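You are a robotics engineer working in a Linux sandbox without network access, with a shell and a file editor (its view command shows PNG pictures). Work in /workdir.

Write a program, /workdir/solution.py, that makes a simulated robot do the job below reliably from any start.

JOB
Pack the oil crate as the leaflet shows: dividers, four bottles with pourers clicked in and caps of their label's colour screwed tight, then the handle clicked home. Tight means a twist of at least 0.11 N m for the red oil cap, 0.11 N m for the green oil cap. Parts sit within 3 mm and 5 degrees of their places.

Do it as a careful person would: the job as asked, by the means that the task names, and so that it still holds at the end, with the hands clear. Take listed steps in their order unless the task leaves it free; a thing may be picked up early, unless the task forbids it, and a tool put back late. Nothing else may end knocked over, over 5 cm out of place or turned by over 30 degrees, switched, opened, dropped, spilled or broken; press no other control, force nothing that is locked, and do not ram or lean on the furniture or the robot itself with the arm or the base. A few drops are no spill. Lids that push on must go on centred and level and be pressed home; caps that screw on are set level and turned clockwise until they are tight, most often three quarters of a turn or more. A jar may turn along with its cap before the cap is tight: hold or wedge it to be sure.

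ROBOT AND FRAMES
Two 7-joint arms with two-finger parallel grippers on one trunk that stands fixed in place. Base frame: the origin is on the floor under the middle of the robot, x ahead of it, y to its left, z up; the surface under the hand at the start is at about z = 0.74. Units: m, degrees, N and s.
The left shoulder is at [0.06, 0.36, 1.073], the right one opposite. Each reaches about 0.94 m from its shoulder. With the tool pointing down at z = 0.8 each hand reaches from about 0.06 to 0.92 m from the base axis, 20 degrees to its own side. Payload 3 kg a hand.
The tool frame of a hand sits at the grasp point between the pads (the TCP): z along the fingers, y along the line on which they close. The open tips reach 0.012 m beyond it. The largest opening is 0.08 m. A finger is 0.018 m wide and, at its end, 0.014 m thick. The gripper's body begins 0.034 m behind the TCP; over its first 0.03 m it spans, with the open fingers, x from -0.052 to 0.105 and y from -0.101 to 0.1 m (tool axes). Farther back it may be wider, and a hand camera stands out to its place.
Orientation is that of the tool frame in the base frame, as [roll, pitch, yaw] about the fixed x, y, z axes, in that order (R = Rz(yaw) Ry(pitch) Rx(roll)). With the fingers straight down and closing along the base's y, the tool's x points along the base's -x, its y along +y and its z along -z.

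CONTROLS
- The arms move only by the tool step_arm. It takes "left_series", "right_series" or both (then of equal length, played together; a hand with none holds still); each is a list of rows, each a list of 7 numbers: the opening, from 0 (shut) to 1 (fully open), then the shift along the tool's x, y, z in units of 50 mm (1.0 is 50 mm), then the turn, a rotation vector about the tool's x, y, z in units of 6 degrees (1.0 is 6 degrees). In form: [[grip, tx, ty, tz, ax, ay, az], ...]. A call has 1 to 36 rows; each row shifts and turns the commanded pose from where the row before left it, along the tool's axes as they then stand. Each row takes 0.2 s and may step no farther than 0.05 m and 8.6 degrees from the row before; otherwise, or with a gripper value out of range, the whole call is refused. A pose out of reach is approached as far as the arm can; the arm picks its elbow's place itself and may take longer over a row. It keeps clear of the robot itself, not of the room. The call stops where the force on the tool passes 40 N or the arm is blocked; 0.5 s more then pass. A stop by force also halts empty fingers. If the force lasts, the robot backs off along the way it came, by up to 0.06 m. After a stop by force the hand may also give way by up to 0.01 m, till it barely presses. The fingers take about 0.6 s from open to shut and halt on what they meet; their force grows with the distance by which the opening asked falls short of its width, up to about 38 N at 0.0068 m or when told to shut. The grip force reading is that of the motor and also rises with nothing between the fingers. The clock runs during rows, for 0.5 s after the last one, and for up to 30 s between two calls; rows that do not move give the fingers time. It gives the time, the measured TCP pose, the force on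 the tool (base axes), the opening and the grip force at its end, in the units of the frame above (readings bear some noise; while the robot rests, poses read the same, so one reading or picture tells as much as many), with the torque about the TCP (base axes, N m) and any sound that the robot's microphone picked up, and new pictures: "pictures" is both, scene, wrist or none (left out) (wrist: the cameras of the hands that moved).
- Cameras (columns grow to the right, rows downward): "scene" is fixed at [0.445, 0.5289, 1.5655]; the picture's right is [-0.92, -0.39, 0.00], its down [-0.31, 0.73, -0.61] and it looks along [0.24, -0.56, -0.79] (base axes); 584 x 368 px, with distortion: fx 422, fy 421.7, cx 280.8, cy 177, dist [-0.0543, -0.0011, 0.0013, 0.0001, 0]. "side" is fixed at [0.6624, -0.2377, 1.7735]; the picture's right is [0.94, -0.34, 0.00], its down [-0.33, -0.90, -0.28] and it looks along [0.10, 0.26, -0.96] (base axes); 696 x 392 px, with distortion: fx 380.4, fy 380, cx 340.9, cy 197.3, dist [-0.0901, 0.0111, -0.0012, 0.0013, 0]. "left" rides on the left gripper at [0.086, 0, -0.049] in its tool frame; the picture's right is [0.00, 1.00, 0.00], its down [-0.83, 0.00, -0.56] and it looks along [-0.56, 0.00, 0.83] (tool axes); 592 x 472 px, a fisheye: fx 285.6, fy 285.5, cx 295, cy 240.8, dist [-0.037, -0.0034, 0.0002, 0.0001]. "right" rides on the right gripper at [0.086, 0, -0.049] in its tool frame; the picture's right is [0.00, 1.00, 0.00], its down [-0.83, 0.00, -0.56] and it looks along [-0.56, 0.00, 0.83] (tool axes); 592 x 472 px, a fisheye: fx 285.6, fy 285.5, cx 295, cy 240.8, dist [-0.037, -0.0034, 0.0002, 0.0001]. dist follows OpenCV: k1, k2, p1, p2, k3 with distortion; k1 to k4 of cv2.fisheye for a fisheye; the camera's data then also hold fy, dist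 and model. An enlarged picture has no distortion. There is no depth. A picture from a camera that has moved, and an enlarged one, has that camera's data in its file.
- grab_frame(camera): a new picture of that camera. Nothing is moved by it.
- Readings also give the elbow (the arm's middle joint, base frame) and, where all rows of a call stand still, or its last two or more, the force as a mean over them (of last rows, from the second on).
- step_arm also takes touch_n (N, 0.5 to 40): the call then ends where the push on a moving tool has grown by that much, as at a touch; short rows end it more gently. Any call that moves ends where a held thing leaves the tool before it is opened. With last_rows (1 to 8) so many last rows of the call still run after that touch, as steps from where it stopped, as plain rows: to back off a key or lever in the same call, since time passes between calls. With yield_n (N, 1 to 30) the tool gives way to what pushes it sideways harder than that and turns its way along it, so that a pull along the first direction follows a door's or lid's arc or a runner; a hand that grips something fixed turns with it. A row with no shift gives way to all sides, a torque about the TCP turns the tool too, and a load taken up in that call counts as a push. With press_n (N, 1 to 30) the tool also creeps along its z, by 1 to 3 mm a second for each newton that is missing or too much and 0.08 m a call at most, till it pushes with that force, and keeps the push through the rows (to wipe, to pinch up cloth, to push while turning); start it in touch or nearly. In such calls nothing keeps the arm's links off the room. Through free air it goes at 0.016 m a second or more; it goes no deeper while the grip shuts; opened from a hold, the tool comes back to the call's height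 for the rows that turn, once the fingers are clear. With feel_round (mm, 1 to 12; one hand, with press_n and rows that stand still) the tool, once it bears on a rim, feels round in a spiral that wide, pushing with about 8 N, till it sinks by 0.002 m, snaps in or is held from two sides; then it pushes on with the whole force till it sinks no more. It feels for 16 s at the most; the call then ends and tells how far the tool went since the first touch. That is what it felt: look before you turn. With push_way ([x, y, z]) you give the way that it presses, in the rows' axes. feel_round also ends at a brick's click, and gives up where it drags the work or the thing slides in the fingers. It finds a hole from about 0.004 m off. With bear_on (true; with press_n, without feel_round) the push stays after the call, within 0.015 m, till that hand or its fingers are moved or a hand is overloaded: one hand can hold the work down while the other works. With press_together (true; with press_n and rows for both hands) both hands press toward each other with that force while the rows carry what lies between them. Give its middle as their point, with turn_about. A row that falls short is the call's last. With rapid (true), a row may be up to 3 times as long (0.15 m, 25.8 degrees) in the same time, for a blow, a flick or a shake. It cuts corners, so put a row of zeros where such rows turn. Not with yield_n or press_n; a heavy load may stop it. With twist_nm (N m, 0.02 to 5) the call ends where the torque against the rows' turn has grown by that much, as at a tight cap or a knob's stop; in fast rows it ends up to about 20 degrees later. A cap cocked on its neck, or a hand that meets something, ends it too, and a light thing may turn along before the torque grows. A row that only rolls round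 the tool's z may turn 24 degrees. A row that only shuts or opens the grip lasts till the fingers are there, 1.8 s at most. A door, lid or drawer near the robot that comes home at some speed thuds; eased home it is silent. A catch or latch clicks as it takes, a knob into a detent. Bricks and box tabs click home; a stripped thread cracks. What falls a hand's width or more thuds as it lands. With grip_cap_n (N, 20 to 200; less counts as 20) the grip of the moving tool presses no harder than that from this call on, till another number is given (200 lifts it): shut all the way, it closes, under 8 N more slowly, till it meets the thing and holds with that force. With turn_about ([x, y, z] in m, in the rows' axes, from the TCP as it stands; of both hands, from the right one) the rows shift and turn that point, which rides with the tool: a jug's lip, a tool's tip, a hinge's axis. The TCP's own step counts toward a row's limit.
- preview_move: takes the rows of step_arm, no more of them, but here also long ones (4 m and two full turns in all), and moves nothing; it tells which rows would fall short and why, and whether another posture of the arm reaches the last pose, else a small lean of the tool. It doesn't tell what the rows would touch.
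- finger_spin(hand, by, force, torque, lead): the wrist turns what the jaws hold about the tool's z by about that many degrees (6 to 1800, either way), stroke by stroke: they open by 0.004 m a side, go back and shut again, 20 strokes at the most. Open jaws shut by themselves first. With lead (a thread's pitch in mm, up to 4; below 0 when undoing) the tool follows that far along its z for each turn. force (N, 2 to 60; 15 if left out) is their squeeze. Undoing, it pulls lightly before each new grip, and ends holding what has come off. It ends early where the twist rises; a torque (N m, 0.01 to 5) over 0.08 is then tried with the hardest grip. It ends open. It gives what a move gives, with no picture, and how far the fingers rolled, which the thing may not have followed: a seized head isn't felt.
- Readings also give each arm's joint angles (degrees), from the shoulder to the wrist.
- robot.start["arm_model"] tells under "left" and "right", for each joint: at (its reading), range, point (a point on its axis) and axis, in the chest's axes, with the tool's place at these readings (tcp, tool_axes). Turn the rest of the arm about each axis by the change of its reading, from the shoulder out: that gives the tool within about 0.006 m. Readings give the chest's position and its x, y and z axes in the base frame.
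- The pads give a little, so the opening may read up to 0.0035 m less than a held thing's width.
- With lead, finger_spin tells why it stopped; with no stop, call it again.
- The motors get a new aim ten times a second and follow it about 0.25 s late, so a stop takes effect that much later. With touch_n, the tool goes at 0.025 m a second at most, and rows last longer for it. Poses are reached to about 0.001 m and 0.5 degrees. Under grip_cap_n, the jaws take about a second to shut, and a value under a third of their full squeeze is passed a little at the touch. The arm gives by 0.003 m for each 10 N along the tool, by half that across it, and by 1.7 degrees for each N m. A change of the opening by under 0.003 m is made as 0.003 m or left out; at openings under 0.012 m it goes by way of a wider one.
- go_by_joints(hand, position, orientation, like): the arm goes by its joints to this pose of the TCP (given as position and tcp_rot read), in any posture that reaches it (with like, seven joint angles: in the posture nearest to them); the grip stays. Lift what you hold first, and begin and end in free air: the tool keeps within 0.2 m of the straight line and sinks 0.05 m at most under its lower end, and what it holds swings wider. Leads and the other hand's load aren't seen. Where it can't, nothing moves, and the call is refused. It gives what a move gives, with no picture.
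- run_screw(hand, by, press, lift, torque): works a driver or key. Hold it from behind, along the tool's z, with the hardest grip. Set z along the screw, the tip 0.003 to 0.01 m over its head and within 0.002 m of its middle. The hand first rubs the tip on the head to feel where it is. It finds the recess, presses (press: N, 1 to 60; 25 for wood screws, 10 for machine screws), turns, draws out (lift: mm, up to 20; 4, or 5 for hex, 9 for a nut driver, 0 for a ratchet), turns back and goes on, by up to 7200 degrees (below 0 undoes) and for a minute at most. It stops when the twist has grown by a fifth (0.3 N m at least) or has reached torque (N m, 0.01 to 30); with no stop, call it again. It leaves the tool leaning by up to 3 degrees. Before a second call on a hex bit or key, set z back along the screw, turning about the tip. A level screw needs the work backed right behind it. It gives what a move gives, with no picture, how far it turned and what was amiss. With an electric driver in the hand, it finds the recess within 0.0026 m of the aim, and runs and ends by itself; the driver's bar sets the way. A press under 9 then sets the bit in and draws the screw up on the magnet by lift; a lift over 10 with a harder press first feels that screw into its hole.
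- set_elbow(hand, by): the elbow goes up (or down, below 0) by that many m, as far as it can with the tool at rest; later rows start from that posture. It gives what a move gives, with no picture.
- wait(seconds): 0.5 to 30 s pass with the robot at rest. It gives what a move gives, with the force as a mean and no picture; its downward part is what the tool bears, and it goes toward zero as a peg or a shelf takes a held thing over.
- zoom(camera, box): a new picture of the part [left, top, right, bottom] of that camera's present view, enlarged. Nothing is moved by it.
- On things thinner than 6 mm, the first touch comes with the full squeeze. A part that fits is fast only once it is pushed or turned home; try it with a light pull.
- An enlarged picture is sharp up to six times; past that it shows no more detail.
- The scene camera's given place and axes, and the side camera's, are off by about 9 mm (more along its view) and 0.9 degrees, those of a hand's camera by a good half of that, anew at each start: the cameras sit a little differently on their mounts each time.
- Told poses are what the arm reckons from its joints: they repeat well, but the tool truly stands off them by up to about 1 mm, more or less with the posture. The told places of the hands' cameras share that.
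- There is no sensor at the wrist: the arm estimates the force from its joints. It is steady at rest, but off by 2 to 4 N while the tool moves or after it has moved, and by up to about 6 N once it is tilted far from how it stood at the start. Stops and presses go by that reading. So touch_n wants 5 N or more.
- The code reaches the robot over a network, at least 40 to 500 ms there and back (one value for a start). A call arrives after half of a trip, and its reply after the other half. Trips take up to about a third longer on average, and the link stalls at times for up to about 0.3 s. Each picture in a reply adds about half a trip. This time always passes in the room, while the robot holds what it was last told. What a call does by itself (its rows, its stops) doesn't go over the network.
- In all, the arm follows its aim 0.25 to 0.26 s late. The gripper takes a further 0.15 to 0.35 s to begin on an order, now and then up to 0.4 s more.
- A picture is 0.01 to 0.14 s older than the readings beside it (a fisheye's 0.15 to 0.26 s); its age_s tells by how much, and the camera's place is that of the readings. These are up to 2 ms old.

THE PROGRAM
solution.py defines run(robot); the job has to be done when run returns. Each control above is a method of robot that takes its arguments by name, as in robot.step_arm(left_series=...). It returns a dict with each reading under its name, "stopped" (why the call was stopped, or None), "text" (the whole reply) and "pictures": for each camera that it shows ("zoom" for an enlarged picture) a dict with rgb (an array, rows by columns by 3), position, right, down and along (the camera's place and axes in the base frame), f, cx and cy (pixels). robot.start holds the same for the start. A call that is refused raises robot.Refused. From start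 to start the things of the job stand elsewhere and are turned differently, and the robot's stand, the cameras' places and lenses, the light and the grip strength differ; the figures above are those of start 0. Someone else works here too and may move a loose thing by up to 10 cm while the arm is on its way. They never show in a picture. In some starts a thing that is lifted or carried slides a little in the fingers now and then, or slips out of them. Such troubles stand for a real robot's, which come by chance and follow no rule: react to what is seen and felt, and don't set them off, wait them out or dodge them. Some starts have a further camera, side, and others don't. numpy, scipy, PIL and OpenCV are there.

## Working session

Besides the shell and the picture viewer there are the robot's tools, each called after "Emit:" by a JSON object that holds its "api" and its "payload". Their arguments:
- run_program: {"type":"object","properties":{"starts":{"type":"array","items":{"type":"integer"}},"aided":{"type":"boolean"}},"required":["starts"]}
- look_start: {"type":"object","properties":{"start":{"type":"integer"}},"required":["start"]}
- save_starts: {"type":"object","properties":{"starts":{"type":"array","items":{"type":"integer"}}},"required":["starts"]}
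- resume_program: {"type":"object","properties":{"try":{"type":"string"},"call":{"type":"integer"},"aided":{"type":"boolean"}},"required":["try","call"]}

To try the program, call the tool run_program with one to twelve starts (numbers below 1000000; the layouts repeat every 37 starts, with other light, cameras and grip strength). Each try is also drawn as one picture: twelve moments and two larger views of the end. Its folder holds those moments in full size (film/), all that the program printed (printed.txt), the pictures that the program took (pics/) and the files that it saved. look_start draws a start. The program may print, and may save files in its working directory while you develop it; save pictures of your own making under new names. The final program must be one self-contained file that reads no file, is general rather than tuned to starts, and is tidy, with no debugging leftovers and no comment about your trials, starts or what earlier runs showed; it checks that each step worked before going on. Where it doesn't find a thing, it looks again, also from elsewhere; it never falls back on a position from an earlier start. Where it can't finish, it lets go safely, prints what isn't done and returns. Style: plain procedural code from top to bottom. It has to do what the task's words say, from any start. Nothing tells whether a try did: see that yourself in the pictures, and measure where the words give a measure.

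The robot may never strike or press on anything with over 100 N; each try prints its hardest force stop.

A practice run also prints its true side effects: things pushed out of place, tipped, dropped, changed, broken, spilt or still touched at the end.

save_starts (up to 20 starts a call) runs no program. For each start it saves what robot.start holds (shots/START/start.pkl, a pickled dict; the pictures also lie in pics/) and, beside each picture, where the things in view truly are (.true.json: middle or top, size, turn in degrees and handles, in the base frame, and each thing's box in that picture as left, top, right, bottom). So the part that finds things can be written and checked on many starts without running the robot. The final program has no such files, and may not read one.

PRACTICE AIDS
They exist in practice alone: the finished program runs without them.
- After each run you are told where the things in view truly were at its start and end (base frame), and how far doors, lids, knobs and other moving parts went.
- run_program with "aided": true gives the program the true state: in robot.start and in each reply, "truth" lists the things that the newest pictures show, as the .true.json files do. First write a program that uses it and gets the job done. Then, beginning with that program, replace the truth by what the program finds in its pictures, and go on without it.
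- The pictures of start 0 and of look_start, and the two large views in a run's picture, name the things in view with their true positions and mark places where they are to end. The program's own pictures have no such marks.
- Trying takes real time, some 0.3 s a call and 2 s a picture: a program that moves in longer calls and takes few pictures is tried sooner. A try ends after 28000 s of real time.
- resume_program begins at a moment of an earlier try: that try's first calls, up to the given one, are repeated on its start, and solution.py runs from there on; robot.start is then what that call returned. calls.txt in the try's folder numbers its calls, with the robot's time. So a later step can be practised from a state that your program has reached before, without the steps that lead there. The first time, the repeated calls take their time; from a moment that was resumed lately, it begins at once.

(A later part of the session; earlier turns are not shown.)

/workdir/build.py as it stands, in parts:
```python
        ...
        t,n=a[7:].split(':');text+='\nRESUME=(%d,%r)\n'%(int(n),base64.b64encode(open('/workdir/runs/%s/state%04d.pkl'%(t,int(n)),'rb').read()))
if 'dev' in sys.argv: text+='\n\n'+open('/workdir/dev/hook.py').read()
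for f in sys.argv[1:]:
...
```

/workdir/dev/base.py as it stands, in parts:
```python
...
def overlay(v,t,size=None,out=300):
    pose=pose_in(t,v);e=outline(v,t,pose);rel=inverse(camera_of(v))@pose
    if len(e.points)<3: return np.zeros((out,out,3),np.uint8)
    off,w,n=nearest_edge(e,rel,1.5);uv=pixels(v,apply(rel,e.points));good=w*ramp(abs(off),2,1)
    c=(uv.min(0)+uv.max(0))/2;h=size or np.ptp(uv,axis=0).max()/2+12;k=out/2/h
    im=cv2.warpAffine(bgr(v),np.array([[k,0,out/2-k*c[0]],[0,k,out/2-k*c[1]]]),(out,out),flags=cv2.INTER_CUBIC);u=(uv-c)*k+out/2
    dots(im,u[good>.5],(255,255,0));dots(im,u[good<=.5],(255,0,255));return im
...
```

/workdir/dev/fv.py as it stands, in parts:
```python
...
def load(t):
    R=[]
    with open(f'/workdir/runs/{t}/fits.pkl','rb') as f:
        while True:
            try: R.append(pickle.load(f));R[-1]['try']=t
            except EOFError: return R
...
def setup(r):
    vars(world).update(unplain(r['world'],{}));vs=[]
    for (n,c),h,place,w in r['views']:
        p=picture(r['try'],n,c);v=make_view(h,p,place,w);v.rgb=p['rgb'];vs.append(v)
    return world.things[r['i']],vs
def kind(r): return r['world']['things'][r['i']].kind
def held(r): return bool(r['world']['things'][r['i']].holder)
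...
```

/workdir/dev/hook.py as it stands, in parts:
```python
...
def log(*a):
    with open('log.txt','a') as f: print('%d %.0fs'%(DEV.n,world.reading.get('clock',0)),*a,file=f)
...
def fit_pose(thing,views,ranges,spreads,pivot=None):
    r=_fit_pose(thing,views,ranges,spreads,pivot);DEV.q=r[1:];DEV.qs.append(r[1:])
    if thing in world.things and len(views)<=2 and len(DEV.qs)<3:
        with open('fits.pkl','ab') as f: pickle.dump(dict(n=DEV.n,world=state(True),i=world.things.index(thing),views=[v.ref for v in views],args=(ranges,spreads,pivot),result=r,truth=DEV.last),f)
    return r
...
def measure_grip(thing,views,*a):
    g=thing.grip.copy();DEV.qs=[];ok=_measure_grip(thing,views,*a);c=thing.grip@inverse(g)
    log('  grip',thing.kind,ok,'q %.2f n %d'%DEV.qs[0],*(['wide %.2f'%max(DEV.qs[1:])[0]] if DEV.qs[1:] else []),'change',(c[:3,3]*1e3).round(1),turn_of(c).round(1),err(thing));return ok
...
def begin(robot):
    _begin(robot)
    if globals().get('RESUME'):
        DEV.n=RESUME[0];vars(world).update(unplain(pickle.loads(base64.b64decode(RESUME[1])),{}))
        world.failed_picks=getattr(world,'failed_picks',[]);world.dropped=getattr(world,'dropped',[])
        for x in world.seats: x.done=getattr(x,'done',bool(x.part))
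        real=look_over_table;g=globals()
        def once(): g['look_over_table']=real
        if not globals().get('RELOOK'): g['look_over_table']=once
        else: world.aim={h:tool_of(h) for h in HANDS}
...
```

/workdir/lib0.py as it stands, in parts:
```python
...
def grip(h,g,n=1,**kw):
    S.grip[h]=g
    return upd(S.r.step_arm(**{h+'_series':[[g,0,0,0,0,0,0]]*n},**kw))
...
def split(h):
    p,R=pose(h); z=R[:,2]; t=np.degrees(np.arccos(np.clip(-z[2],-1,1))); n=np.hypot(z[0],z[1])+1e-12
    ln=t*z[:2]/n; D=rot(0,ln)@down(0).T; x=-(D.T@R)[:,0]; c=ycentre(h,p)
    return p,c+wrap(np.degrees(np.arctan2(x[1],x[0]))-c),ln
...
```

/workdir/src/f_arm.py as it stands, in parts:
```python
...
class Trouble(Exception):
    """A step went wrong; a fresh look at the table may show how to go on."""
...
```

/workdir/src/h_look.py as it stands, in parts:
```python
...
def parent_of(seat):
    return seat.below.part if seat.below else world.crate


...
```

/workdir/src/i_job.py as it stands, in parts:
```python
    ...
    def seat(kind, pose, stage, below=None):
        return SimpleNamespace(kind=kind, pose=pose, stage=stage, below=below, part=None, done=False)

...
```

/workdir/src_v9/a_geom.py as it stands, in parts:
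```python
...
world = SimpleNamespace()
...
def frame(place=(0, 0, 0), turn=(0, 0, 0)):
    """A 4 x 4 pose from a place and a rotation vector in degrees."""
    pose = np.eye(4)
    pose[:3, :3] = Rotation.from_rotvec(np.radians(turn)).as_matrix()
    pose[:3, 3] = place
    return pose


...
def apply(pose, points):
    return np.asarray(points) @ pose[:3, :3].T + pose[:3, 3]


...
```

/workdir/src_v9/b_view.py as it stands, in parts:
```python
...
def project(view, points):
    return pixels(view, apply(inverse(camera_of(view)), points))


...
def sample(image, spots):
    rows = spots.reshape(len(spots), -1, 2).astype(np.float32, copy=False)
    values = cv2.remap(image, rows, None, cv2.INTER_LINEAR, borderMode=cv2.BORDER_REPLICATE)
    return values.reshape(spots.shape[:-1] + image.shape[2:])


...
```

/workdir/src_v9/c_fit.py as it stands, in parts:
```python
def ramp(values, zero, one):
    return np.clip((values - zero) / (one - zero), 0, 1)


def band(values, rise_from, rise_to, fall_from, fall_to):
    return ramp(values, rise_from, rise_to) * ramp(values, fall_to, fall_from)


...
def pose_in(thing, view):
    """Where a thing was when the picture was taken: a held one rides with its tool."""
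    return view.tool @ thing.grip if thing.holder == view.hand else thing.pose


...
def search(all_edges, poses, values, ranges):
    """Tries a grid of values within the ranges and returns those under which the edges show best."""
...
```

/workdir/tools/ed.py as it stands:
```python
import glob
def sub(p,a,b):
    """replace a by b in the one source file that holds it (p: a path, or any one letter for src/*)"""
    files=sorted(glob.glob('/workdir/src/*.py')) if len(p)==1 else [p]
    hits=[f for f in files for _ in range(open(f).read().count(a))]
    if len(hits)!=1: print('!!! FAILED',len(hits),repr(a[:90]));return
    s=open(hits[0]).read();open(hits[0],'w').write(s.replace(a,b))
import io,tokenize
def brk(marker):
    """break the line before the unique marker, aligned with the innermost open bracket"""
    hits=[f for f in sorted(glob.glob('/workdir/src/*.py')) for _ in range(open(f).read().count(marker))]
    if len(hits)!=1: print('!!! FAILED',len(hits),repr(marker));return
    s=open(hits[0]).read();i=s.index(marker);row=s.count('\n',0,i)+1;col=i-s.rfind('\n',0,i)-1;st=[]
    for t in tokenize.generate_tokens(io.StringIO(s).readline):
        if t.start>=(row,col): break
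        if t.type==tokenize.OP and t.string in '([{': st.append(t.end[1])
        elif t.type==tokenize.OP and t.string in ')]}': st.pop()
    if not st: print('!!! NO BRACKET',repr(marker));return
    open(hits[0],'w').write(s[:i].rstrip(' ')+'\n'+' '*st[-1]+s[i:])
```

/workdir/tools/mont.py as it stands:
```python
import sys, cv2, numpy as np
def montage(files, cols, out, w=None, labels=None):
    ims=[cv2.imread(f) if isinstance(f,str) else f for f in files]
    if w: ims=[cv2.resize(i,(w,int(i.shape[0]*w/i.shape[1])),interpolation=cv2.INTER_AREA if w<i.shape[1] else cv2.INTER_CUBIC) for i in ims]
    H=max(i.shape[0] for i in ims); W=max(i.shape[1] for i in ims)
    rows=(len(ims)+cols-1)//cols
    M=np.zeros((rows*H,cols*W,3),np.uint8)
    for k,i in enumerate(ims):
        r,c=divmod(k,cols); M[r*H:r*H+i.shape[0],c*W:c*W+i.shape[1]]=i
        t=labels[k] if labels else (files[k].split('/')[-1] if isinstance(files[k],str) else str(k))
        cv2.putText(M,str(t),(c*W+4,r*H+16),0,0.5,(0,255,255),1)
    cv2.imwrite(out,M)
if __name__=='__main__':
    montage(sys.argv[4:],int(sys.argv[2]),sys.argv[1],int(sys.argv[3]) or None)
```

```bash
cd /workdir/dev && cat ../src/c_fit.py && grep -h "grip handle" ../runs/0[4-6]*/log.txt | awk '{print $7}' | sort | tr '\n' ' '; OMP_NUM_THREADS=1 python - <<'E'
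from fv import *
R=[r for r in load('069_start180') if r['n'] in(395,) and kind(r)=='handle'][:1]
R+=[r for r in load('069_start181') if kind(r)=='handle' and held(r)][:1]
ims=[]
for r in R:
    t,vs=setup(r);print(r['n'],r['result'][1:],world.wood)
    for v in vs: ims.append(overlay(v,t,300,520))
montage(ims,2,'/workdir/view/a.png',None,['']*4)
E
```

```text
def ramp(values, zero, one):
    return np.clip((values - zero) / (one - zero), 0, 1)


def band(values, rise_from, rise_to, fall_from, fall_to):
    return ramp(values, rise_from, rise_to) * ramp(values, fall_to, fall_from)


def tint_map(view, tint):
    """How much each pixel looks like a material, judged against the wood of the table."""
    if tint not in view.maps:
        light, red, yellow = np.moveaxis(view.image - world.wood[view.hand], 2, 0)
        pale = band(red, -0.3, -0.22, -0.1, -0.05) * ramp(yellow, -0.07, -0.13)
        if tint == "red":
            likeness = ramp(red, 0.2, 0.4) * ramp(yellow - 0.3 * red, -0.14, -0.24)
        elif tint == "green":
            likeness = ramp(red, -0.2, -0.36)
        elif tint == "white":
            likeness = pale * (0.6 + 0.4 * ramp(light, -0.5, -0.2))
        elif tint == "pine":
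            likeness = band(red, 0.035, 0.075, 0.3, 0.38) * band(yellow, -0.04, 0.02, 0.26, 0.34)
        elif tint == "walnut":
            dark = ramp(light, 0.0, -0.2)
            likeness = ramp(red + 0.4 * yellow, 0.03, 0.08) * ramp(red, 0.42, 0.32) * dark * ramp(yellow, 0.34, 0.26)
        elif tint == "brass":
            likeness = ramp(yellow - red, 0.05, 0.16) * ramp(red, -0.2, -0.12)
        elif tint == "glass":
            likeness = band(red, -0.26, -0.18, -0.06, -0.02) * ramp(yellow, -0.1, -0.04) * ramp(light, -0.9, -0.6)
        elif tint == "table":
            likeness = ramp(abs(red), 0.1, 0.06) * ramp(abs(yellow - 0.01), 0.12, 0.07) * ramp(light, -0.6, -0.4)
        elif tint == "tray":
            likeness = ramp(light, -0.2, -0.35) * ramp(yellow, -0.08, -0.14)
        elif tint == "bright":
            likeness = light + 2 * yellow
        else:
            likeness = np.ones_like(light)
        view.maps[tint] = likeness.astype(np.float32)
    return view.maps[tint]


# ---------------------------------------------------------------- fitting edges

def pose_in(thing, view):
    """Where a thing was when the picture was taken: a held one rides with its tool."""
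    return view.tool @ thing.grip if thing.holder == view.hand else thing.pose


def in_sight(view, points, apart_from):
    """Which points are in the picture and behind neither the hand nor a known thing."""
    eye = camera_of(view)[:3, 3]
    seen = in_picture(view, project(view, points)) & ~behind_hand(view, points)
    for other in world.things:
        if other is not apart_from and seen.any():
            back = inverse(pose_in(other, view))
            own_eye, own_points = apply(back, eye), apply(back, points)
            near = seen & hidden(own_eye, own_points, [SHAPES[other.kind].hull])
            if near.any():
                seen[near] = ~hidden(own_eye, own_points[near], SHAPES[other.kind].solids)
    return seen


def outline(view, thing, pose, limit=400):
    """Samples of the edges that the thing would show at this pose, in its own axes."""
    model = SHAPES[thing.kind]
    eye = apply(inverse(pose), camera_of(view)[:3, 3])
    first, second = [((eye - model.points) * face).sum(1) > 0 for face in model.faces]
    keep = np.flatnonzero(np.where(model.smooth, first != second, first | second))
    keep = keep[~hidden(eye, model.points[keep], model.solids)]
    keep = keep[in_sight(view, apply(pose, model.points[keep]), thing)]
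    keep = keep[np.unique(np.linspace(0, len(keep) - 1, min(limit, len(keep))).astype(int))]
    return SimpleNamespace(view=view, points=model.points[keep], tangents=model.tangents[keep], tints=model.tints[keep],
                           inward=-(model.faces[0] + model.faces[1])[keep], crease=(first & second)[keep])


def trace(edges, pose):
    """Pixel places of edge samples at a pose in the camera's axes, and their normals toward the inside."""
    spots = pixels(edges.view, apply(pose, edges.points))
    along = pixels(edges.view, apply(pose, edges.points + 1e-4 * edges.tangents)) - spots
    inward = pixels(edges.view, apply(pose, edges.points + 1e-4 * edges.inward)) - spots
    normals = along[:, ::-1] * [1, -1] / (np.linalg.norm(along, axis=1)[:, None] + 1e-12)
    return spots, normals * np.where((normals * inward).sum(1) < 0, -1, 1)[:, None]


def tint_at(edges, spots):
    likeness = np.zeros(spots.shape[:-1], np.float32)
    for tint in set(edges.tints):
        likeness[edges.tints == tint] = sample(tint_map(edges.view, tint), spots[edges.tints == tint])
    return likeness


def contrast(edges, spots, normals, gap):
    """The step across each sample, and how well the colours on its two sides suit the thing."""
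    image = edges.view.image
    spots, near, far = [values.astype(np.float32) for values in (spots, gap * normals, np.maximum(gap, 2.5) * normals)]
    step = np.sqrt((sample(image, spots + near) - sample(image, spots - near)) ** 2 @ np.ones(3, np.float32))
    inner, outer = tint_at(edges, spots + far), tint_at(edges, spots - far)
    either = edges.crease[:, None] | (edges.tints == "any")[:, None]
    return step, 0.15 + 0.85 * np.where(either, np.maximum(inner, outer), inner * (1 - 0.4 * outer))


def slopes(all_edges, poses, values, free):
    """How the samples' pixels move with each of the free values."""
    moved = []
    for nudged in [values] + [values + 1e-5 * np.eye(len(values))[k] for k in free]:
        moved.append(np.vstack([pixels(edges.view, apply(pose, edges.points))
                                for edges, pose in zip(all_edges, poses(nudged))]))
    rates = (np.stack(moved[1:], -1) - moved[0][..., None]) / 1e-5
    return np.split(rates, np.cumsum([len(edges.points) for edges in all_edges])[:-1])


def search(all_edges, poses, values, ranges):
    """Tries a grid of values within the ranges and returns those under which the edges show best."""
    free = np.flatnonzero(ranges)
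    count = {1: 20, 2: 12, 3: 7, 4: 4}[len(free)]
    tries = grid(*[span(ranges[k], ranges[k] / count) for k in free])
    score = np.zeros(len(tries))
    for edges, pose, rates in zip(all_edges, poses(values), slopes(all_edges, poses, values, free)):
        spots, normals = trace(edges, pose)
        stride = np.linalg.norm(np.einsum("nik,ni->nk", rates, normals) * ranges[free] / count, axis=1)
        gap = np.clip(0.7 * stride, 1.3, 8)[:, None, None]
        step, suits = contrast(edges, spots[:, None] + tries @ rates.swapaxes(1, 2), normals[:, None], gap)
        score += ramp(stride, 0, 0.3 * stride.max() + 1e-9) @ (step / (step + 0.15) * suits)
    best = values.copy()
    best[free] += tries[np.argmax(score * (1 - 0.03 * ((tries / ranges[free]) ** 2).sum(1)))]
    return best


def nearest_edge(edges, pose, window):
    """Offset in pixels to the likeliest edge across each sample, and a weight for it."""
    spots, normals = trace(edges, pose)
    offsets = span(2 * window + 1, 0.5)
    line = spots[:, None] + normals[:, None] * offsets[:, None]
    sideways = normals[:, None, ::-1] * [1, -1]
    step, suits = np.mean([contrast(edges, line + k * sideways, normals[:, None], 1.0) for k in (-1.2, 0, 1.2)], axis=0)
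    peak = (step >= np.roll(step, -1, 1)) & (step > np.roll(step, 1, 1))
    peak[:, [0, -1]] = False
    merit = peak * suits * step / (step + 0.15) * np.exp(-0.5 * (offsets / window) ** 2)
    best = np.clip(merit.argmax(1), 1, len(offsets) - 2)
    rows = np.arange(len(best))
    before, top, after = step[rows, best - 1], step[rows, best], step[rows, best + 1]
    offset = offsets[best] + peak[rows, best] * 0.25 * (before - after) / np.minimum(before - 2 * top + after, -1e-6)
    return offset, peak[rows, best] * suits[rows, best] * ramp(top, 0.025, 0.1), normals


def settle(all_edges, poses, values, spreads, windows):
    """Robust least squares on the edges; returns the values and the share of the samples that agree."""
    free = np.flatnonzero(spreads)
    values, start = values.copy(), values[free]
    for window in windows:
        found = [nearest_edge(edges, pose, window) for edges, pose in zip(all_edges, poses(values))]
        offset, weight, normals = [np.concatenate(part) for part in zip(*found)]
        rates = np.einsum("nik,ni->nk", np.vstack(slopes(all_edges, poses, values, free)), normals)
        stiffness, change = 1 / spreads[free] ** 2, np.zeros(len(free))
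        for scale in (1, 0.6, 0.4):
            weighted = rates.T * weight / (1 + ((offset - rates @ change) / (window * scale)) ** 2) ** 2
            pull = weighted @ offset + stiffness * (start - values[free])
            change = np.linalg.solve(weighted @ rates + np.diag(stiffness), pull)
        values[free] += change
    return values, np.mean(weight * ramp(abs(offset - rates @ change), 2.0, 1.0))


def fit_pose(thing, views, ranges, spreads, pivot=None):
    """Fits a thing to its edges. Ranges and spreads are shifts and turns in the pivot's axes.

    Returns the pose (of a held thing: in the tool's axes), how well it fits, and how many samples told.
    """
    pose = thing.grip if thing.holder else thing.pose
    pivot = frame(apply(pose, SHAPES[thing.kind].middle)) if pivot is None else pivot
    bases = [pose_in(thing, view) @ inverse(pose) for view in views]
    ranges, spreads = np.array(ranges, float), np.array(spreads, float)
    quality = count = 0
    for scale in (1, 0.25, 0):
        if scale and not ranges.any():
            continue
        limit = 40 + 120 // len(views) if scale else 400
        seen = [(outline(view, thing, base @ pose, limit), inverse(camera_of(view)) @ base)
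                for view, base in zip(views, bases)]
        seen = [(edges, lens) for edges, lens in seen if len(edges.points) > 5]
        if not seen:
            return pose, 0, 0

        def moved(values):
            return pivot @ frame(values[:3], values[3:]) @ inverse(pivot) @ pose

        def poses(values):
            changed = moved(values)
            return [lens @ changed for _, lens in seen]

        all_edges = [edges for edges, _ in seen]
        if scale:
            values = search(all_edges, poses, np.zeros(6), ranges * scale)
        else:
            values, quality = settle(all_edges, poses, np.zeros(6), spreads, (3, 2, 1.5))
            count = sum(len(edges.points) for edges in all_edges)
        pose = moved(values)
    return pose, quality, count


def finger_edges(view, with_palm):
    half = vec(0, view.width / 2, 0, 0, view.width / 2, 0)
    lines = [(FINGER_EDGES + half) * [1, side, 1, 1, side, 1] for side in (1, -1)] + [PALM_EDGE] * (2 * with_palm)
    starts, ends = np.vstack(lines)[:, :3], np.vstack(lines)[:, 3:]
    points = np.vstack([starts + part * (ends - starts) for part in np.linspace(0, 1, 6)])
    tangents = np.tile((ends - starts) / np.linalg.norm(ends - starts, axis=1)[:, None], (6, 1))
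    seen = in_picture(view, pixels(view, apply(inverse(world.mount[view.hand]), points)))
    return SimpleNamespace(view=view, points=points[seen], tangents=tangents[seen], inward=tangents[seen],
                           tints=np.full(seen.sum(), "any"), crease=np.ones(seen.sum(), bool))


def remounted(hand, values):
    """The camera's mount after a shift, and a turn about the grasp point."""
    return frame(values[:3], values[3:6]) @ world.mount[hand]


def calibrate_on_fingers(hand, views):
    for ranges in (vec(0.018, 0.014, 0.024, 0, 0, 0), vec(0.004, 0.004, 0.004, 0, 0, 0), None):
        all_edges = [finger_edges(view, True) for view in views]

        def poses(values):
            return [inverse(remounted(hand, values))] * len(views)

        if ranges is None:
            spreads = vec(0.01, 0.01, 0.01, 0.6, 0.6, 0.6)
            values, _ = settle(all_edges, poses, np.zeros(6), spreads, (3, 2, 1.5, 1.2, 1.2))
        else:
            values = search(all_edges, poses, np.zeros(6), ranges)
        world.mount[hand] = remounted(hand, values)


def calibrate_on_crate(hand, views):
    """Trims the mount so that the fingers still fit and all views agree on one place of the crate."""
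    crate = world.crate
    on_fingers = [finger_edges(view, False) for view in views]
    on_crate = [edges for edges in (outline(view, crate, crate.pose) for view in views) if len(edges.points) > 30]

    def poses(values):
        back = inverse(remounted(hand, values))
        pose = crate.pose @ frame(values[6:9], (0, 0, values[9]))
        return [back] * len(on_fingers) + [back @ inverse(edges.view.tool) @ pose for edges in on_crate]

    spreads = vec(0.001, 0.001, 0.001, 0.4, 0.4, 0.4, 0.002, 0.002, 0.001, 1)
    values, _ = settle(on_fingers + on_crate, poses, np.zeros(10), spreads, (2.5, 2, 1.5, 1.2, 1.2))
    world.mount[hand] = remounted(hand, values)


def measure_wood(hand, views):
    """The colour that this hand's camera gives the table."""
    points = grid(np.arange(0.58, 0.9, 0.01), np.arange(-0.5, 0.45, 0.01), [TABLE])
    colours = np.vstack([sample(view.image, project(view, points))[in_sight(view, points, None)] for view in views])
    light, red, yellow = colours.T
    wooden = (light > np.percentile(light, 40)) & (yellow > 0.12) & (yellow < 0.5) & (abs(red - 0.15) < 0.17)
    world.wood[hand] = np.median(colours[wooden], axis=0)
0.23 0.24 0.24 0.26 0.26 0.29 0.31 0.31 0.42 0.43 0.43 0.43 0.44 0.44 0.44 0.44 0.44 0.45 0.45 0.45 0.46 0.46 0.46 0.46 0.46 0.46 0.46 0.47 0.47 0.47 0.47 0.48 0.48 0.48 0.49 0.50 0.50 0.50 0.50 0.50 0.51 0.51 0.51 0.52 0.52 0.52 0.52 0.52 0.52 0.52 0.53 0.53 0.53 0.53 0.53 0.54 0.54 0.54 0.54 0.55 0.56 0.56 0.56 0.56 0.56 0.57 0.57 0.57 0.57 0.58 0.58 0.60 0.62 0.62 0.62 0.63 0.65 0.65 0.67 0.69 395 (np.float64(0.22663791408905132), 294) {'left': array([4.893, 0.162, 0.259], dtype=float32), 'right': array([4.816, 0.149, 0.245], dtype=float32)}
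352 (np.float64(0.4530054396686708), 298) {'left': array([5.032, 0.185, 0.251], dtype=float32), 'right': array([5.023, 0.211, 0.282], dtype=float32)}
```

View /workdir/view/a.png

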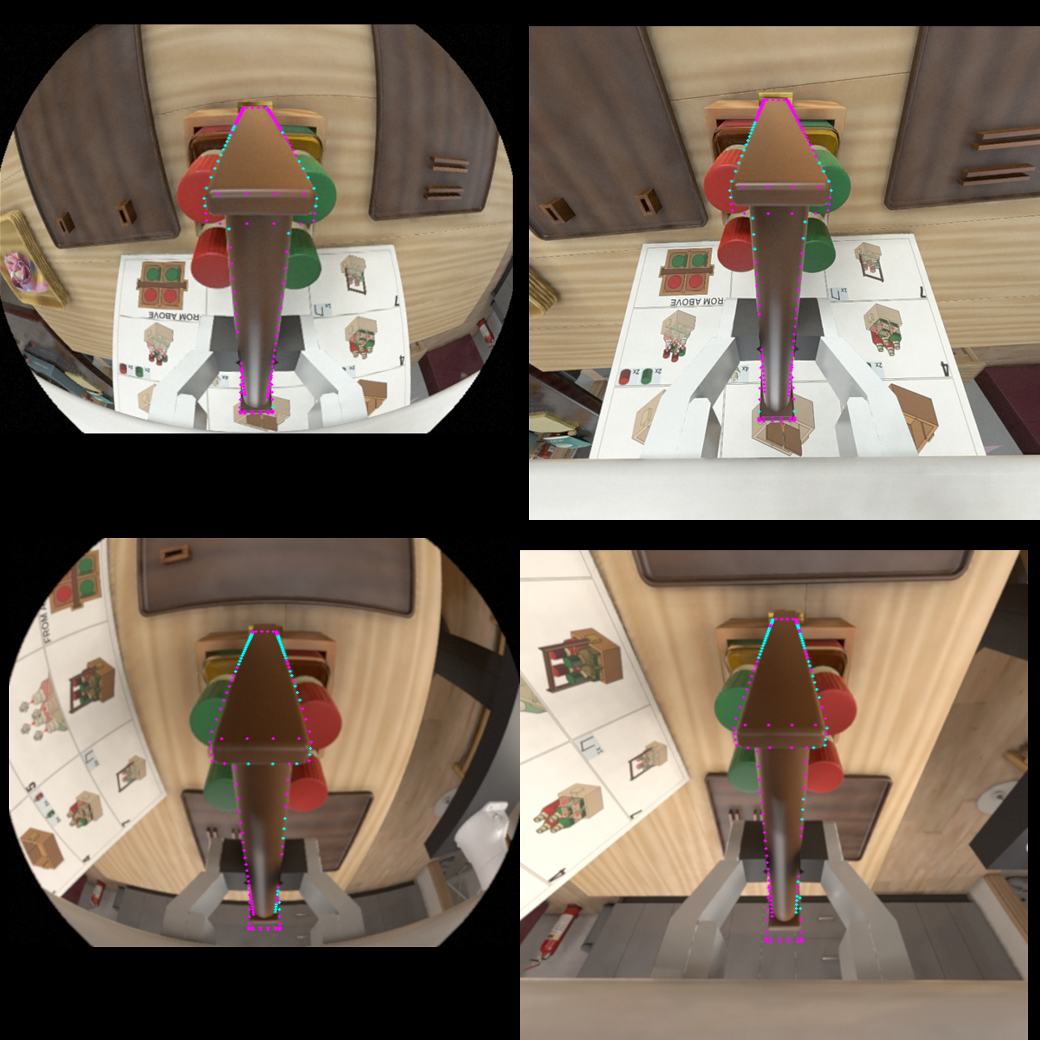

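```bash
cd /workdir && python - <<'E'
import re,glob,collections,numpy as np
D=collections.defaultdict(list)
for f in glob.glob('runs/0[4-6]*/log.txt'):
    t=f.split('/')[1]
    if int(t[:3])<46: continue
    for l in open(f):
        m=re.search(r'  (grip|locate) (?:red |green )?(\w+) (True|False) q ([\d.]+) n (\d+)',l)
        if m: D[m[1],m[2]].append((float(m[4])*min(1,int(m[5])/(20 if m[1]=='grip' else 30)),m[3][0],t[:3]+'/'+t.split('start')[1]+':'+l.split()[0]))
for k,v in sorted(D.items()):
    q=np.array([x[0] for x in v]);print(k,len(v),'pct 1,5,50',np.percentile(q,[1,5,50]).round(2))
    print('    T',[(round(a,2),c) for a,b,c in sorted(v) if b=='T'][:7])
    print('    F',[(round(a,2),c) for a,b,c in sorted(v,reverse=True) if b=='F'][:7])
E
cd dev; OMP_NUM_THREADS=1 python - <<'E'
from fv import *
import os
for d in sorted(glob.glob('/workdir/runs/06[09]_*'))+sorted(glob.glob('/workdir/runs/058_*')):
    t=d.split('/')[-1]
    R=[r for r in load(t) if kind(r)=='handle' and held(r)][:1]
    for r in R:
        th,vs=setup(r);v=vs[0];P=pose_in(th,v);out=[]
        s=1 if apply(th.grip,(.066,0,.1))[0]>0 else -1
        for p in ((s*.066,0,.14),(s*.066,0,.1),(s*.066,0,.03),(s*.03,.004,.155)):
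            out.append((sample(v.image,project(v,apply(P,[p])))[0]-world.wood[v.hand]).round(2).tolist())
        print(t,'%.2f'%r['result'][1],np.array(out).round(2).tolist())
E
```

```text
('grip', 'bottle') 299 pct 1,5,50 [0.41 0.59 0.69]
    T [(0.3, '046/71:115'), (0.34, '046/64:134'), (0.35, '058/128:216'), (0.41, '046/69:65'), (0.42, '058/126:29'), (0.43, '058/128:215'), (0.44, '052/75:167')]
    F []
('grip', 'cap') 480 pct 1,5,50 [0.43 0.48 0.76]
    T [(0.39, '046/71:356'), (0.4, '046/71:367'), (0.41, '046/71:362'), (0.42, '046/71:336'), (0.42, '046/71:372'), (0.43, '046/71:341'), (0.44, '046/71:351')]
    F []
('grip', 'divider') 4 pct 1,5,50 [0.71 0.71 0.74]
    T [(0.71, '069/184:97'), (0.73, '069/184:96'), (0.76, '058/128:130'), (0.79, '058/128:131')]
    F []
('grip', 'handle') 70 pct 1,5,50 [0.24 0.26 0.5 ]
    T [(0.43, '052/84:417'), (0.43, '060/152:363'), (0.43, '069/178:426'), (0.44, '051/71:403'), (0.44, '052/85:417'), (0.44, '058/125:425'), (0.44, '058/127:377')]
    F [(0.31, '069/180:549'), (0.31, '069/180:498'), (0.29, '069/180:471'), (0.26, '069/180:523'), (0.26, '069/180:420'), (0.24, '069/180:446'), (0.24, '061/159:476')]
('grip', 'pourer') 266 pct 1,5,50 [0.55 0.61 0.72]
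    T [(0.51, '052/74:263'), (0.54, '046/63:30'), (0.54, '048/67:264'), (0.55, '058/131:205'), (0.57, '046/69:205'), (0.57, '066/165:222'), (0.57, '069/178:226')]
    F []
('locate', 'bottle') 845 pct 1,5,50 [0.47 0.54 0.68]
    T [(0.41, '052/84:150'), (0.43, '046/63:251'), (0.44, '058/131:182'), (0.45, '046/64:173'), (0.45, '069/180:127'), (0.46, '058/128:245'), (0.47, '046/73:153')]
    F [(0.12, '058/128:118')]
('locate', 'cap') 628 pct 1,5,50 [0.13 0.56 0.76]
    T [(0.45, '053/86:11'), (0.47, '050/71:924'), (0.5, '053/71:11'), (0.5, '058/128:462'), (0.51, '050/71:855'), (0.52, '050/71:454'), (0.52, '053/57:11')]
    F [(0.64, '046/71:772'), (0.62, '046/71:707'), (0.6, '046/71:837'), (0.6, '046/71:451'), (0.59, '046/71:515'), (0.58, '050/71:382'), (0.58, '046/71:577')]
('locate', 'crate') 3132 pct 1,5,50 [0.65 0.72 0.82]
    T [(0.51, '052/80:434'), (0.58, '046/69:224'), (0.58, '069/177:226'), (0.59, '052/102:335'), (0.6, '046/65:211'), (0.6, '046/69:223'), (0.61, '046/69:252')]
    F [(0.27, '060/145:23'), (0.24, '052/80:97'), (0.23, '060/155:17'), (0.19, '061/163:9'), (0.19, '061/163:16'), (0.16, '060/155:10'), (0.14, '052/80:90')]
('locate', 'divider') 277 pct 1,5,50 [0.54 0.61 0.75]
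    T [(0.42, '060/150:64'), (0.49, '052/83:83'), (0.56, '046/64:87'), (0.57, '052/74:93'), (0.59, '046/69:39'), (0.59, '060/154:125'), (0.59, '069/184:39')]
    F [(0.18, '058/128:118')]
('locate', 'handle') 150 pct 1,5,50 [0.33 0.46 0.61]
    T [(0.36, '061/158:477'), (0.41, '061/159:469'), (0.46, '061/161:381'), (0.47, '069/183:415'), (0.48, '052/83:423'), (0.48, '069/181:345'), (0.5, '046/73:415')]
    F [(0.46, '061/160:456'), (0.45, '061/163:493'), (0.45, '061/160:446'), (0.3, '061/163:486'), (0.2, '061/159:490')]
('locate', 'pourer') 1045 pct 1,5,50 [0.21 0.32 0.78]
    T [(0.44, '069/182:229'), (0.48, '061/164:245'), (0.48, '066/173:13'), (0.48, '066/173:26'), (0.5, '047/64:251'), (0.57, '060/148:283'), (0.57, '060/148:297')]
    F [(0.67, '046/64:285'), (0.66, '046/64:327'), (0.66, '046/64:295'), (0.65, '046/64:316'), (0.64, '046/64:306'), (0.64, '046/64:274'), (0.32, '055/86:708')]
060_start145 0.46 [[-0.68, 0.1, 0.09], [-0.49, 0.1, 0.06], [-0.34, 0.1, 0.07], [-0.69, 0.08, -0.12]]
060_start146 0.62 [[-0.89, 0.13, 0.08], [-0.64, 0.12, 0.08], [-0.47, 0.11, 0.1], [-0.8, 0.17, 0.09]]
060_start147 0.46 [[-0.66, 0.12, 0.03], [-0.5, 0.1, 0.03], [-0.36, 0.1, 0.04], [-0.46, -0.01, -0.15]]
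060_start148 0.69 [[-0.64, 0.21, 0.15], [-0.47, 0.19, 0.13], [-0.33, 0.16, 0.13], [-0.81, 0.15, 0.03]]
060_start149 0.50 [[-0.9, 0.11, 0.04], [-0.68, 0.09, 0.04], [-0.52, 0.09, 0.04], [-1.17, 0.08, -0.12]]
060_start150 0.51 [[-0.7, 0.1, 0.05], [-0.49, 0.08, 0.05], [-0.35, 0.09, 0.06], [-0.7, 0.11, -0.03]]
060_start151 0.51 [[-0.85, 0.13, 0.08], [-0.69, 0.12, 0.07], [-0.52, 0.12, 0.07], [-1.02, 0.12, -0.05]]
060_start152 0.43 [[-0.56, 0.1, 0.05], [-0.4, 0.07, 0.05], [-0.31, 0.09, 0.04], [0.01, -0.08, -0.19]]
060_start153 0.57 [[-1.18, 0.21, 0.13], [-1.0, 0.17, 0.12], [-0.81, 0.15, 0.09], [-0.87, 0.12, -0.02]]
060_start154 0.50 [[-0.45, 0.19, 0.12], [-0.32, 0.18, 0.1], [-0.22, 0.15, 0.1], [-0.68, 0.1, -0.03]]
060_start155 0.52 [[-0.8, 0.13, 0.04], [-0.53, 0.1, 0.02], [-0.33, 0.08, 0.08], [-0.86, 0.17, 0.03]]
060_start156 0.54 [[-0.73, 0.15, 0.09], [-0.51, 0.13, 0.09], [-0.36, 0.13, 0.09], [-0.87, 0.16, 0.02]]
069_start177 0.67 [[0.05, -0.08, -0.24], [-0.21, 0.01, -0.17], [-0.71, 0.2, 0.12], [-0.01, -0.08, -0.23]]
069_start178 0.53 [[-0.13, -0.04, -0.19], [-0.24, -0.05, -0.18], [-0.85, 0.0, -0.12], [-0.44, -0.02, -0.14]]
069_start180 0.23 [[-0.21, 0.19, 0.14], [-0.06, 0.17, 0.12], [0.05, 0.14, 0.12], [-0.45, 0.06, -0.1]]
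069_start181 0.45 [[-1.15, 0.21, 0.1], [-1.04, 0.19, 0.09], [-0.9, 0.18, 0.09], [-0.78, 0.17, 0.07]]
069_start182 0.53 [[-0.81, 0.14, 0.08], [-0.58, 0.11, 0.06], [-0.42, 0.12, 0.06], [-0.64, 0.08, -0.1]]
069_start183 0.53 [[-0.54, 0.06, -0.05], [-0.61, 0.01, -0.14], [-0.28, -0.1, -0.2], [-0.55, -0.04, -0.16]]
069_start184 0.47 [[-0.64, 0.14, 0.08], [-0.47, 0.12, 0.08], [-0.53, 0.09, 0.06], [-0.17, -0.07, -0.15]]
058_start121 0.46 [[-0.82, 0.17, 0.11], [-0.6, 0.15, 0.07], [-0.46, 0.12, 0.08], [-0.9, 0.06, -0.1]]
058_start122 0.65 [[-0.73, 0.15, 0.07], [-0.56, 0.11, 0.06], [-0.4, 0.09, 0.06], [-0.86, 0.08, -0.11]]
058_start123 0.51 [[-0.61, 0.13, 0.04], [-0.45, 0.11, 0.07], [-0.35, 0.11, 0.07], [-0.96, 0.04, -0.11]]
058_start124 0.50 [[-0.68, 0.16, 0.15], [-0.49, 0.15, 0.11], [-0.33, 0.14, 0.08], [-0.88, 0.08, -0.05]]
058_start125 0.44 [[-0.89, 0.17, 0.09], [-0.68, 0.13, 0.08], [-0.53, 0.11, 0.07], [-1.0, 0.08, -0.09]]
058_start126 0.55 [[-0.62, 0.11, 0.06], [-0.42, 0.1, 0.06], [-0.29, 0.09, 0.08], [-0.85, 0.19, 0.07]]
058_start127 0.44 [[-0.84, 0.17, 0.11], [-0.68, 0.14, 0.07], [-0.52, 0.12, 0.07], [-0.91, 0.07, -0.09]]
058_start128 0.58 [[-0.52, 0.13, 0.06], [-0.31, 0.1, 0.06], [-0.13, 0.09, 0.06], [-0.34, 0.18, 0.1]]
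058_start129 0.44 [[-1.0, 0.13, 0.07], [-0.67, 0.09, 0.06], [-0.46, 0.08, 0.04], [-1.01, 0.04, -0.12]]
058_start130 0.57 [[-1.05, 0.18, 0.15], [-0.77, 0.13, 0.09], [-0.58, 0.11, 0.08], [-0.88, 0.17, 0.04]]
058_start131 0.56 [[-0.8, 0.14, 0.07], [-0.48, 0.08, 0.04], [-0.3, 0.07, 0.05], [-0.39, 0.11, -0.04]]
058_start132 0.52 [[-0.37, 0.11, 0.02], [-0.27, 0.1, 0.05], [-0.18, 0.11, 0.07], [-0.4, 0.0, -0.17]]
```

```bash
cd /workdir/dev && cat > t61.py <<'E'
from fv import *
import base
orig=base.tint_map
def variant(f):
    def tm(view,tint):
        if tint=='walnut' and tint not in view.maps and f:
            light, red, yellow = np.moveaxis(view.image - world.wood[view.hand], 2, 0)
            view.maps[tint]=f(light,red,yellow).astype(np.float32)
        return orig(view,tint)
    base.tint_map=tm
hue=lambda r,y: ramp(r+.4*y,.03,.08)*ramp(r,.42,.32)*ramp(y,.34,.26)
V={'old':None,'wide':lambda l,r,y:hue(r,y)*ramp(l,.25,-.05),
 'wide+dark':lambda l,r,y:np.maximum(hue(r,y)*ramp(l,.25,-.05),.6*ramp(l,-.5,-.7)*band(r,-.06,0,.32,.42)),
 'any':lambda l,r,y:0*l+1}
res={k:[] for k in V}
for d in sorted(glob.glob('/workdir/runs/06[09]_*'))+sorted(glob.glob('/workdir/runs/05[28]_*')):
    t=d.split('/')[-1]
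    R=[r for r in load(t) if kind(r)=='handle' and held(r) and len(r['views'])==2 and r['views'][0][1]==r['views'][1][1]][:1]
    for r in R:
        for k,f in V.items():
            variant(f);th,vs=setup(r);g0=th.grip.copy();g,q,n=fit_pose(th,vs,*r['args'])
            tip=lambda g:apply(g,[(.063,0,0),(-.063,0,0)])
            th.grip=frame((0,0,0),(14,0,0))@g0;_,qw,_=fit_pose(th,vs,np.zeros(6),*r['args'][1:])
            res[k].append((q,abs(tip(g)-tip(r['result'][0])).max()*1e3,abs(tip(g)-tip(g0)).max()*1e3,qw))
for k,v in res.items():
    v=np.array(v);print(k,len(v),'q',np.sort(v[:,0])[:5].round(2),np.median(v[:,0]).round(2),'vs old',np.sort(v[:,1])[-4:].round(1),'vs nominal',np.median(v[:,2]).round(1),np.sort(v[:,2])[-5:].round(1),'wrong q',np.sort(v[:,3])[-3:].round(2))
E
OMP_NUM_THREADS=1 timeout 500 python t61.py
```

```text
old 41 q [0.23 0.43 0.43 0.44 0.44] 0.51 vs old [0. 0. 0. 0.] vs nominal 1.0 [ 2.5  2.7  4.9  9.  11.8] wrong q [0.25 0.26 0.27]
wide 41 q [0.41 0.42 0.43 0.43 0.43] 0.51 vs old [ 0.2  0.2  0.3 12.1] vs nominal 1.0 [1.8 2.6 2.7 4.9 9. ] wrong q [0.25 0.25 0.27]
wide+dark 41 q [0.41 0.47 0.48 0.48 0.48] 0.55 vs old [ 1.1  1.8  2.  12.1] vs nominal 1.0 [1.9 2.6 3.2 4.9 9. ] wrong q [0.3  0.32 0.32]
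any 41 q [0.46 0.47 0.47 0.47 0.47] 0.52 vs old [ 3.1  5.2  6.5 11.8] vs nominal 1.0 [1.8 5.3 6.2 6.7 9. ] wrong q [0.34 0.34 0.4 ]
```

```bash
cd /workdir && grep -H -A6 "grip handle" runs/05[28]*/log.txt runs/06[09]*/log.txt | grep "grip handle" | grep -v 069_start180 | sed 's/runs.//;s/.log.txt//' | python -c "
import sys,re
for l in sys.stdin:
    m=re.search(r'change \[(.*?)\] \[(.*?)\]',l);a=[float(x) for x in m[1].split()];b=[float(x) for x in m[2].split()]
    if max(map(abs,b))>.8 or max(map(abs,a))>2: print(l.strip()[:170])
"; grep -h "EASE handle" runs/05[28]*/log.txt runs/06[09]*/log.txt | awk '{print $5,$7,$NF}' | sort | uniq -c | sort -k2,2 -k3n | tr '\n' ';'
```

```text
058_start130:364 940s   grip handle True q 0.57 n 266 change [-1.3  0.3 -1.6] [-0.1  0.9  0.1] err [-0.8  0.   1.5] yaw 0.1 tilt 0.7/0
069_start177:449 1258s   grip handle True q 0.67 n 330 change [ 5.   0.5 -6.5] [ 1.4 -0.1  0.3] err [-0.3  0.2  0.1] yaw -0.1 tilt 63.9/64
069_start178:426 1189s   grip handle True q 0.43 n 339 wide 0.43 change [3.1 0.1 0.3] [-0.1  0.2 -0.1] err [-0.6 -1.3 -1.7] yaw 0.3 tilt 44.8/45
069_start181:352 985s   grip handle True q 0.45 n 298 wide 0.53 change [-1.7  0.2 -1.6] [-0.3  2.5  0. ] err [0.1 1.2 4.4] yaw 0.0 tilt 2.5/2
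069_start184:449 1264s   grip handle True q 0.47 n 254 wide 0.48 change [-0.1 -0.1 -0.6] [ 3.4 -0.4 -0.1] err [ 0.2  0.4 -0.5] yaw 0.3 tilt 3.4/3
      1 True -1.1 ['0.9142>3.6'];      2 True -0.3 [];      2 True -0.1 [];      1 True 0.0 [];      2 True 0.1 [];      1 True 0.2 [];      2 True 0.3 [];      2 True 0.5 [];      1 True 0.8 [];      2 True 0.9 [];      1 True 1.1 [];      2 True 1.2 [];      1 True 1.3 [];      3 True 1.4 [];      1 True 1.5 ['0.9480>4.8'];      1 True 1.5 [];      1 True 1.6 [];      5 True 1.7 [];      3 True 1.8 [];      2 True 1.9 [];      1 True 2.0 [];      2 True 2.2 [];      1 True 2.5 [];      1 True 2.6 ['0.9494>2.8'];      1 True 2.6 [];      1 True 2.7 [];      1 True 3.0 [];      1 True 3.6 [];      1 True 3.9 [];      1 True 6.1 [];
```

```bash
cd /workdir && PYTHONPATH=tools python - <<'E'
from ed import sub
sub('c','dark = ramp(light, 0.0, -0.2)','dark = ramp(light, 0.25, -0.05)')
sub('i','''    """Measures the held part and its seat in the same pictures, so that the camera's errors cancel."""
    thing, parent = plan.thing, parent_of(plan.seat)''','''    """Measures the held part and its seat in the same pictures, so that the camera's errors cancel.

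    A part that isn't made out is taken afresh; if that doesn't help, it is felt into its seat as it was gripped.
    """
    thing, parent = plan.thing, parent_of(plan.seat)''')
sub('i','''    if not measure_grip(thing, views):
        raise Trouble(f"the {thing.kind} can't be made out in the fingers")
    if parent''','''    if not measure_grip(thing, views) and not plan.seat.by_feel:
        plan.seat.by_feel = True
        raise Trouble(f"the {thing.kind} can't be made out in the fingers")
    if parent''')
sub('i','below=below, part=None, done=False)','below=below, part=None, done=False, by_feel=False)')
E
python - <<'E'
p='/workdir/dev/hook.py';s=open(p).read()
s=s.replace("for x in world.seats: x.done=getattr(x,'done',bool(x.part))","for x in world.seats: x.done=getattr(x,'done',bool(x.part));x.by_feel=getattr(x,'by_feel',False)")
open(p,'w').write(s)
E
cd dev; cp /tmp/o0.txt /tmp/oo0.txt; export OMP_NUM_THREADS=1 OPENBLAS_NUM_THREADS=1
(timeout 540 python t60.py 0 > /tmp/o0.txt 2>&1 &) ; timeout 540 python t60.py 1 > /tmp/o1.txt 2>&1; sleep 10; cat /tmp/o0.txt /tmp/o1.txt | awk '{print $4,$5,$1,$2,$3,$6,$7}' | sort | head -14; cat /tmp/o0.txt /tmp/o1.txt | wc -l; awk '$3!=1 || $5!~/^0\)/' /tmp/o0.txt /tmp/o1.txt
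```

```text
  106    
  106    
[(0.53, 0), 063_start166 28s 1 (0.46, 0),
[(0.56, 0)] 036_start15 13s 1  
[(0.56, 0)] 046_start64 12s 1  
[(0.56, 0)] 053_start57 12s 1  
[(0.57, 0)] 053_start71 11s 1  
[(0.59, 0)] 041_start51 12s 1  
[(0.6, 0)] 035_start34 12s 1  
[(0.6, 0)] 057_start120 11s 1  
[(0.61, 0)] 033_start27 11s 1  
[(0.61, 0)] 035_start29 13s 1  
[(0.61, 0)] 036_start19 13s 1  
[(0.61, 0)] 053_start86 11s 1  
90
106
106
```

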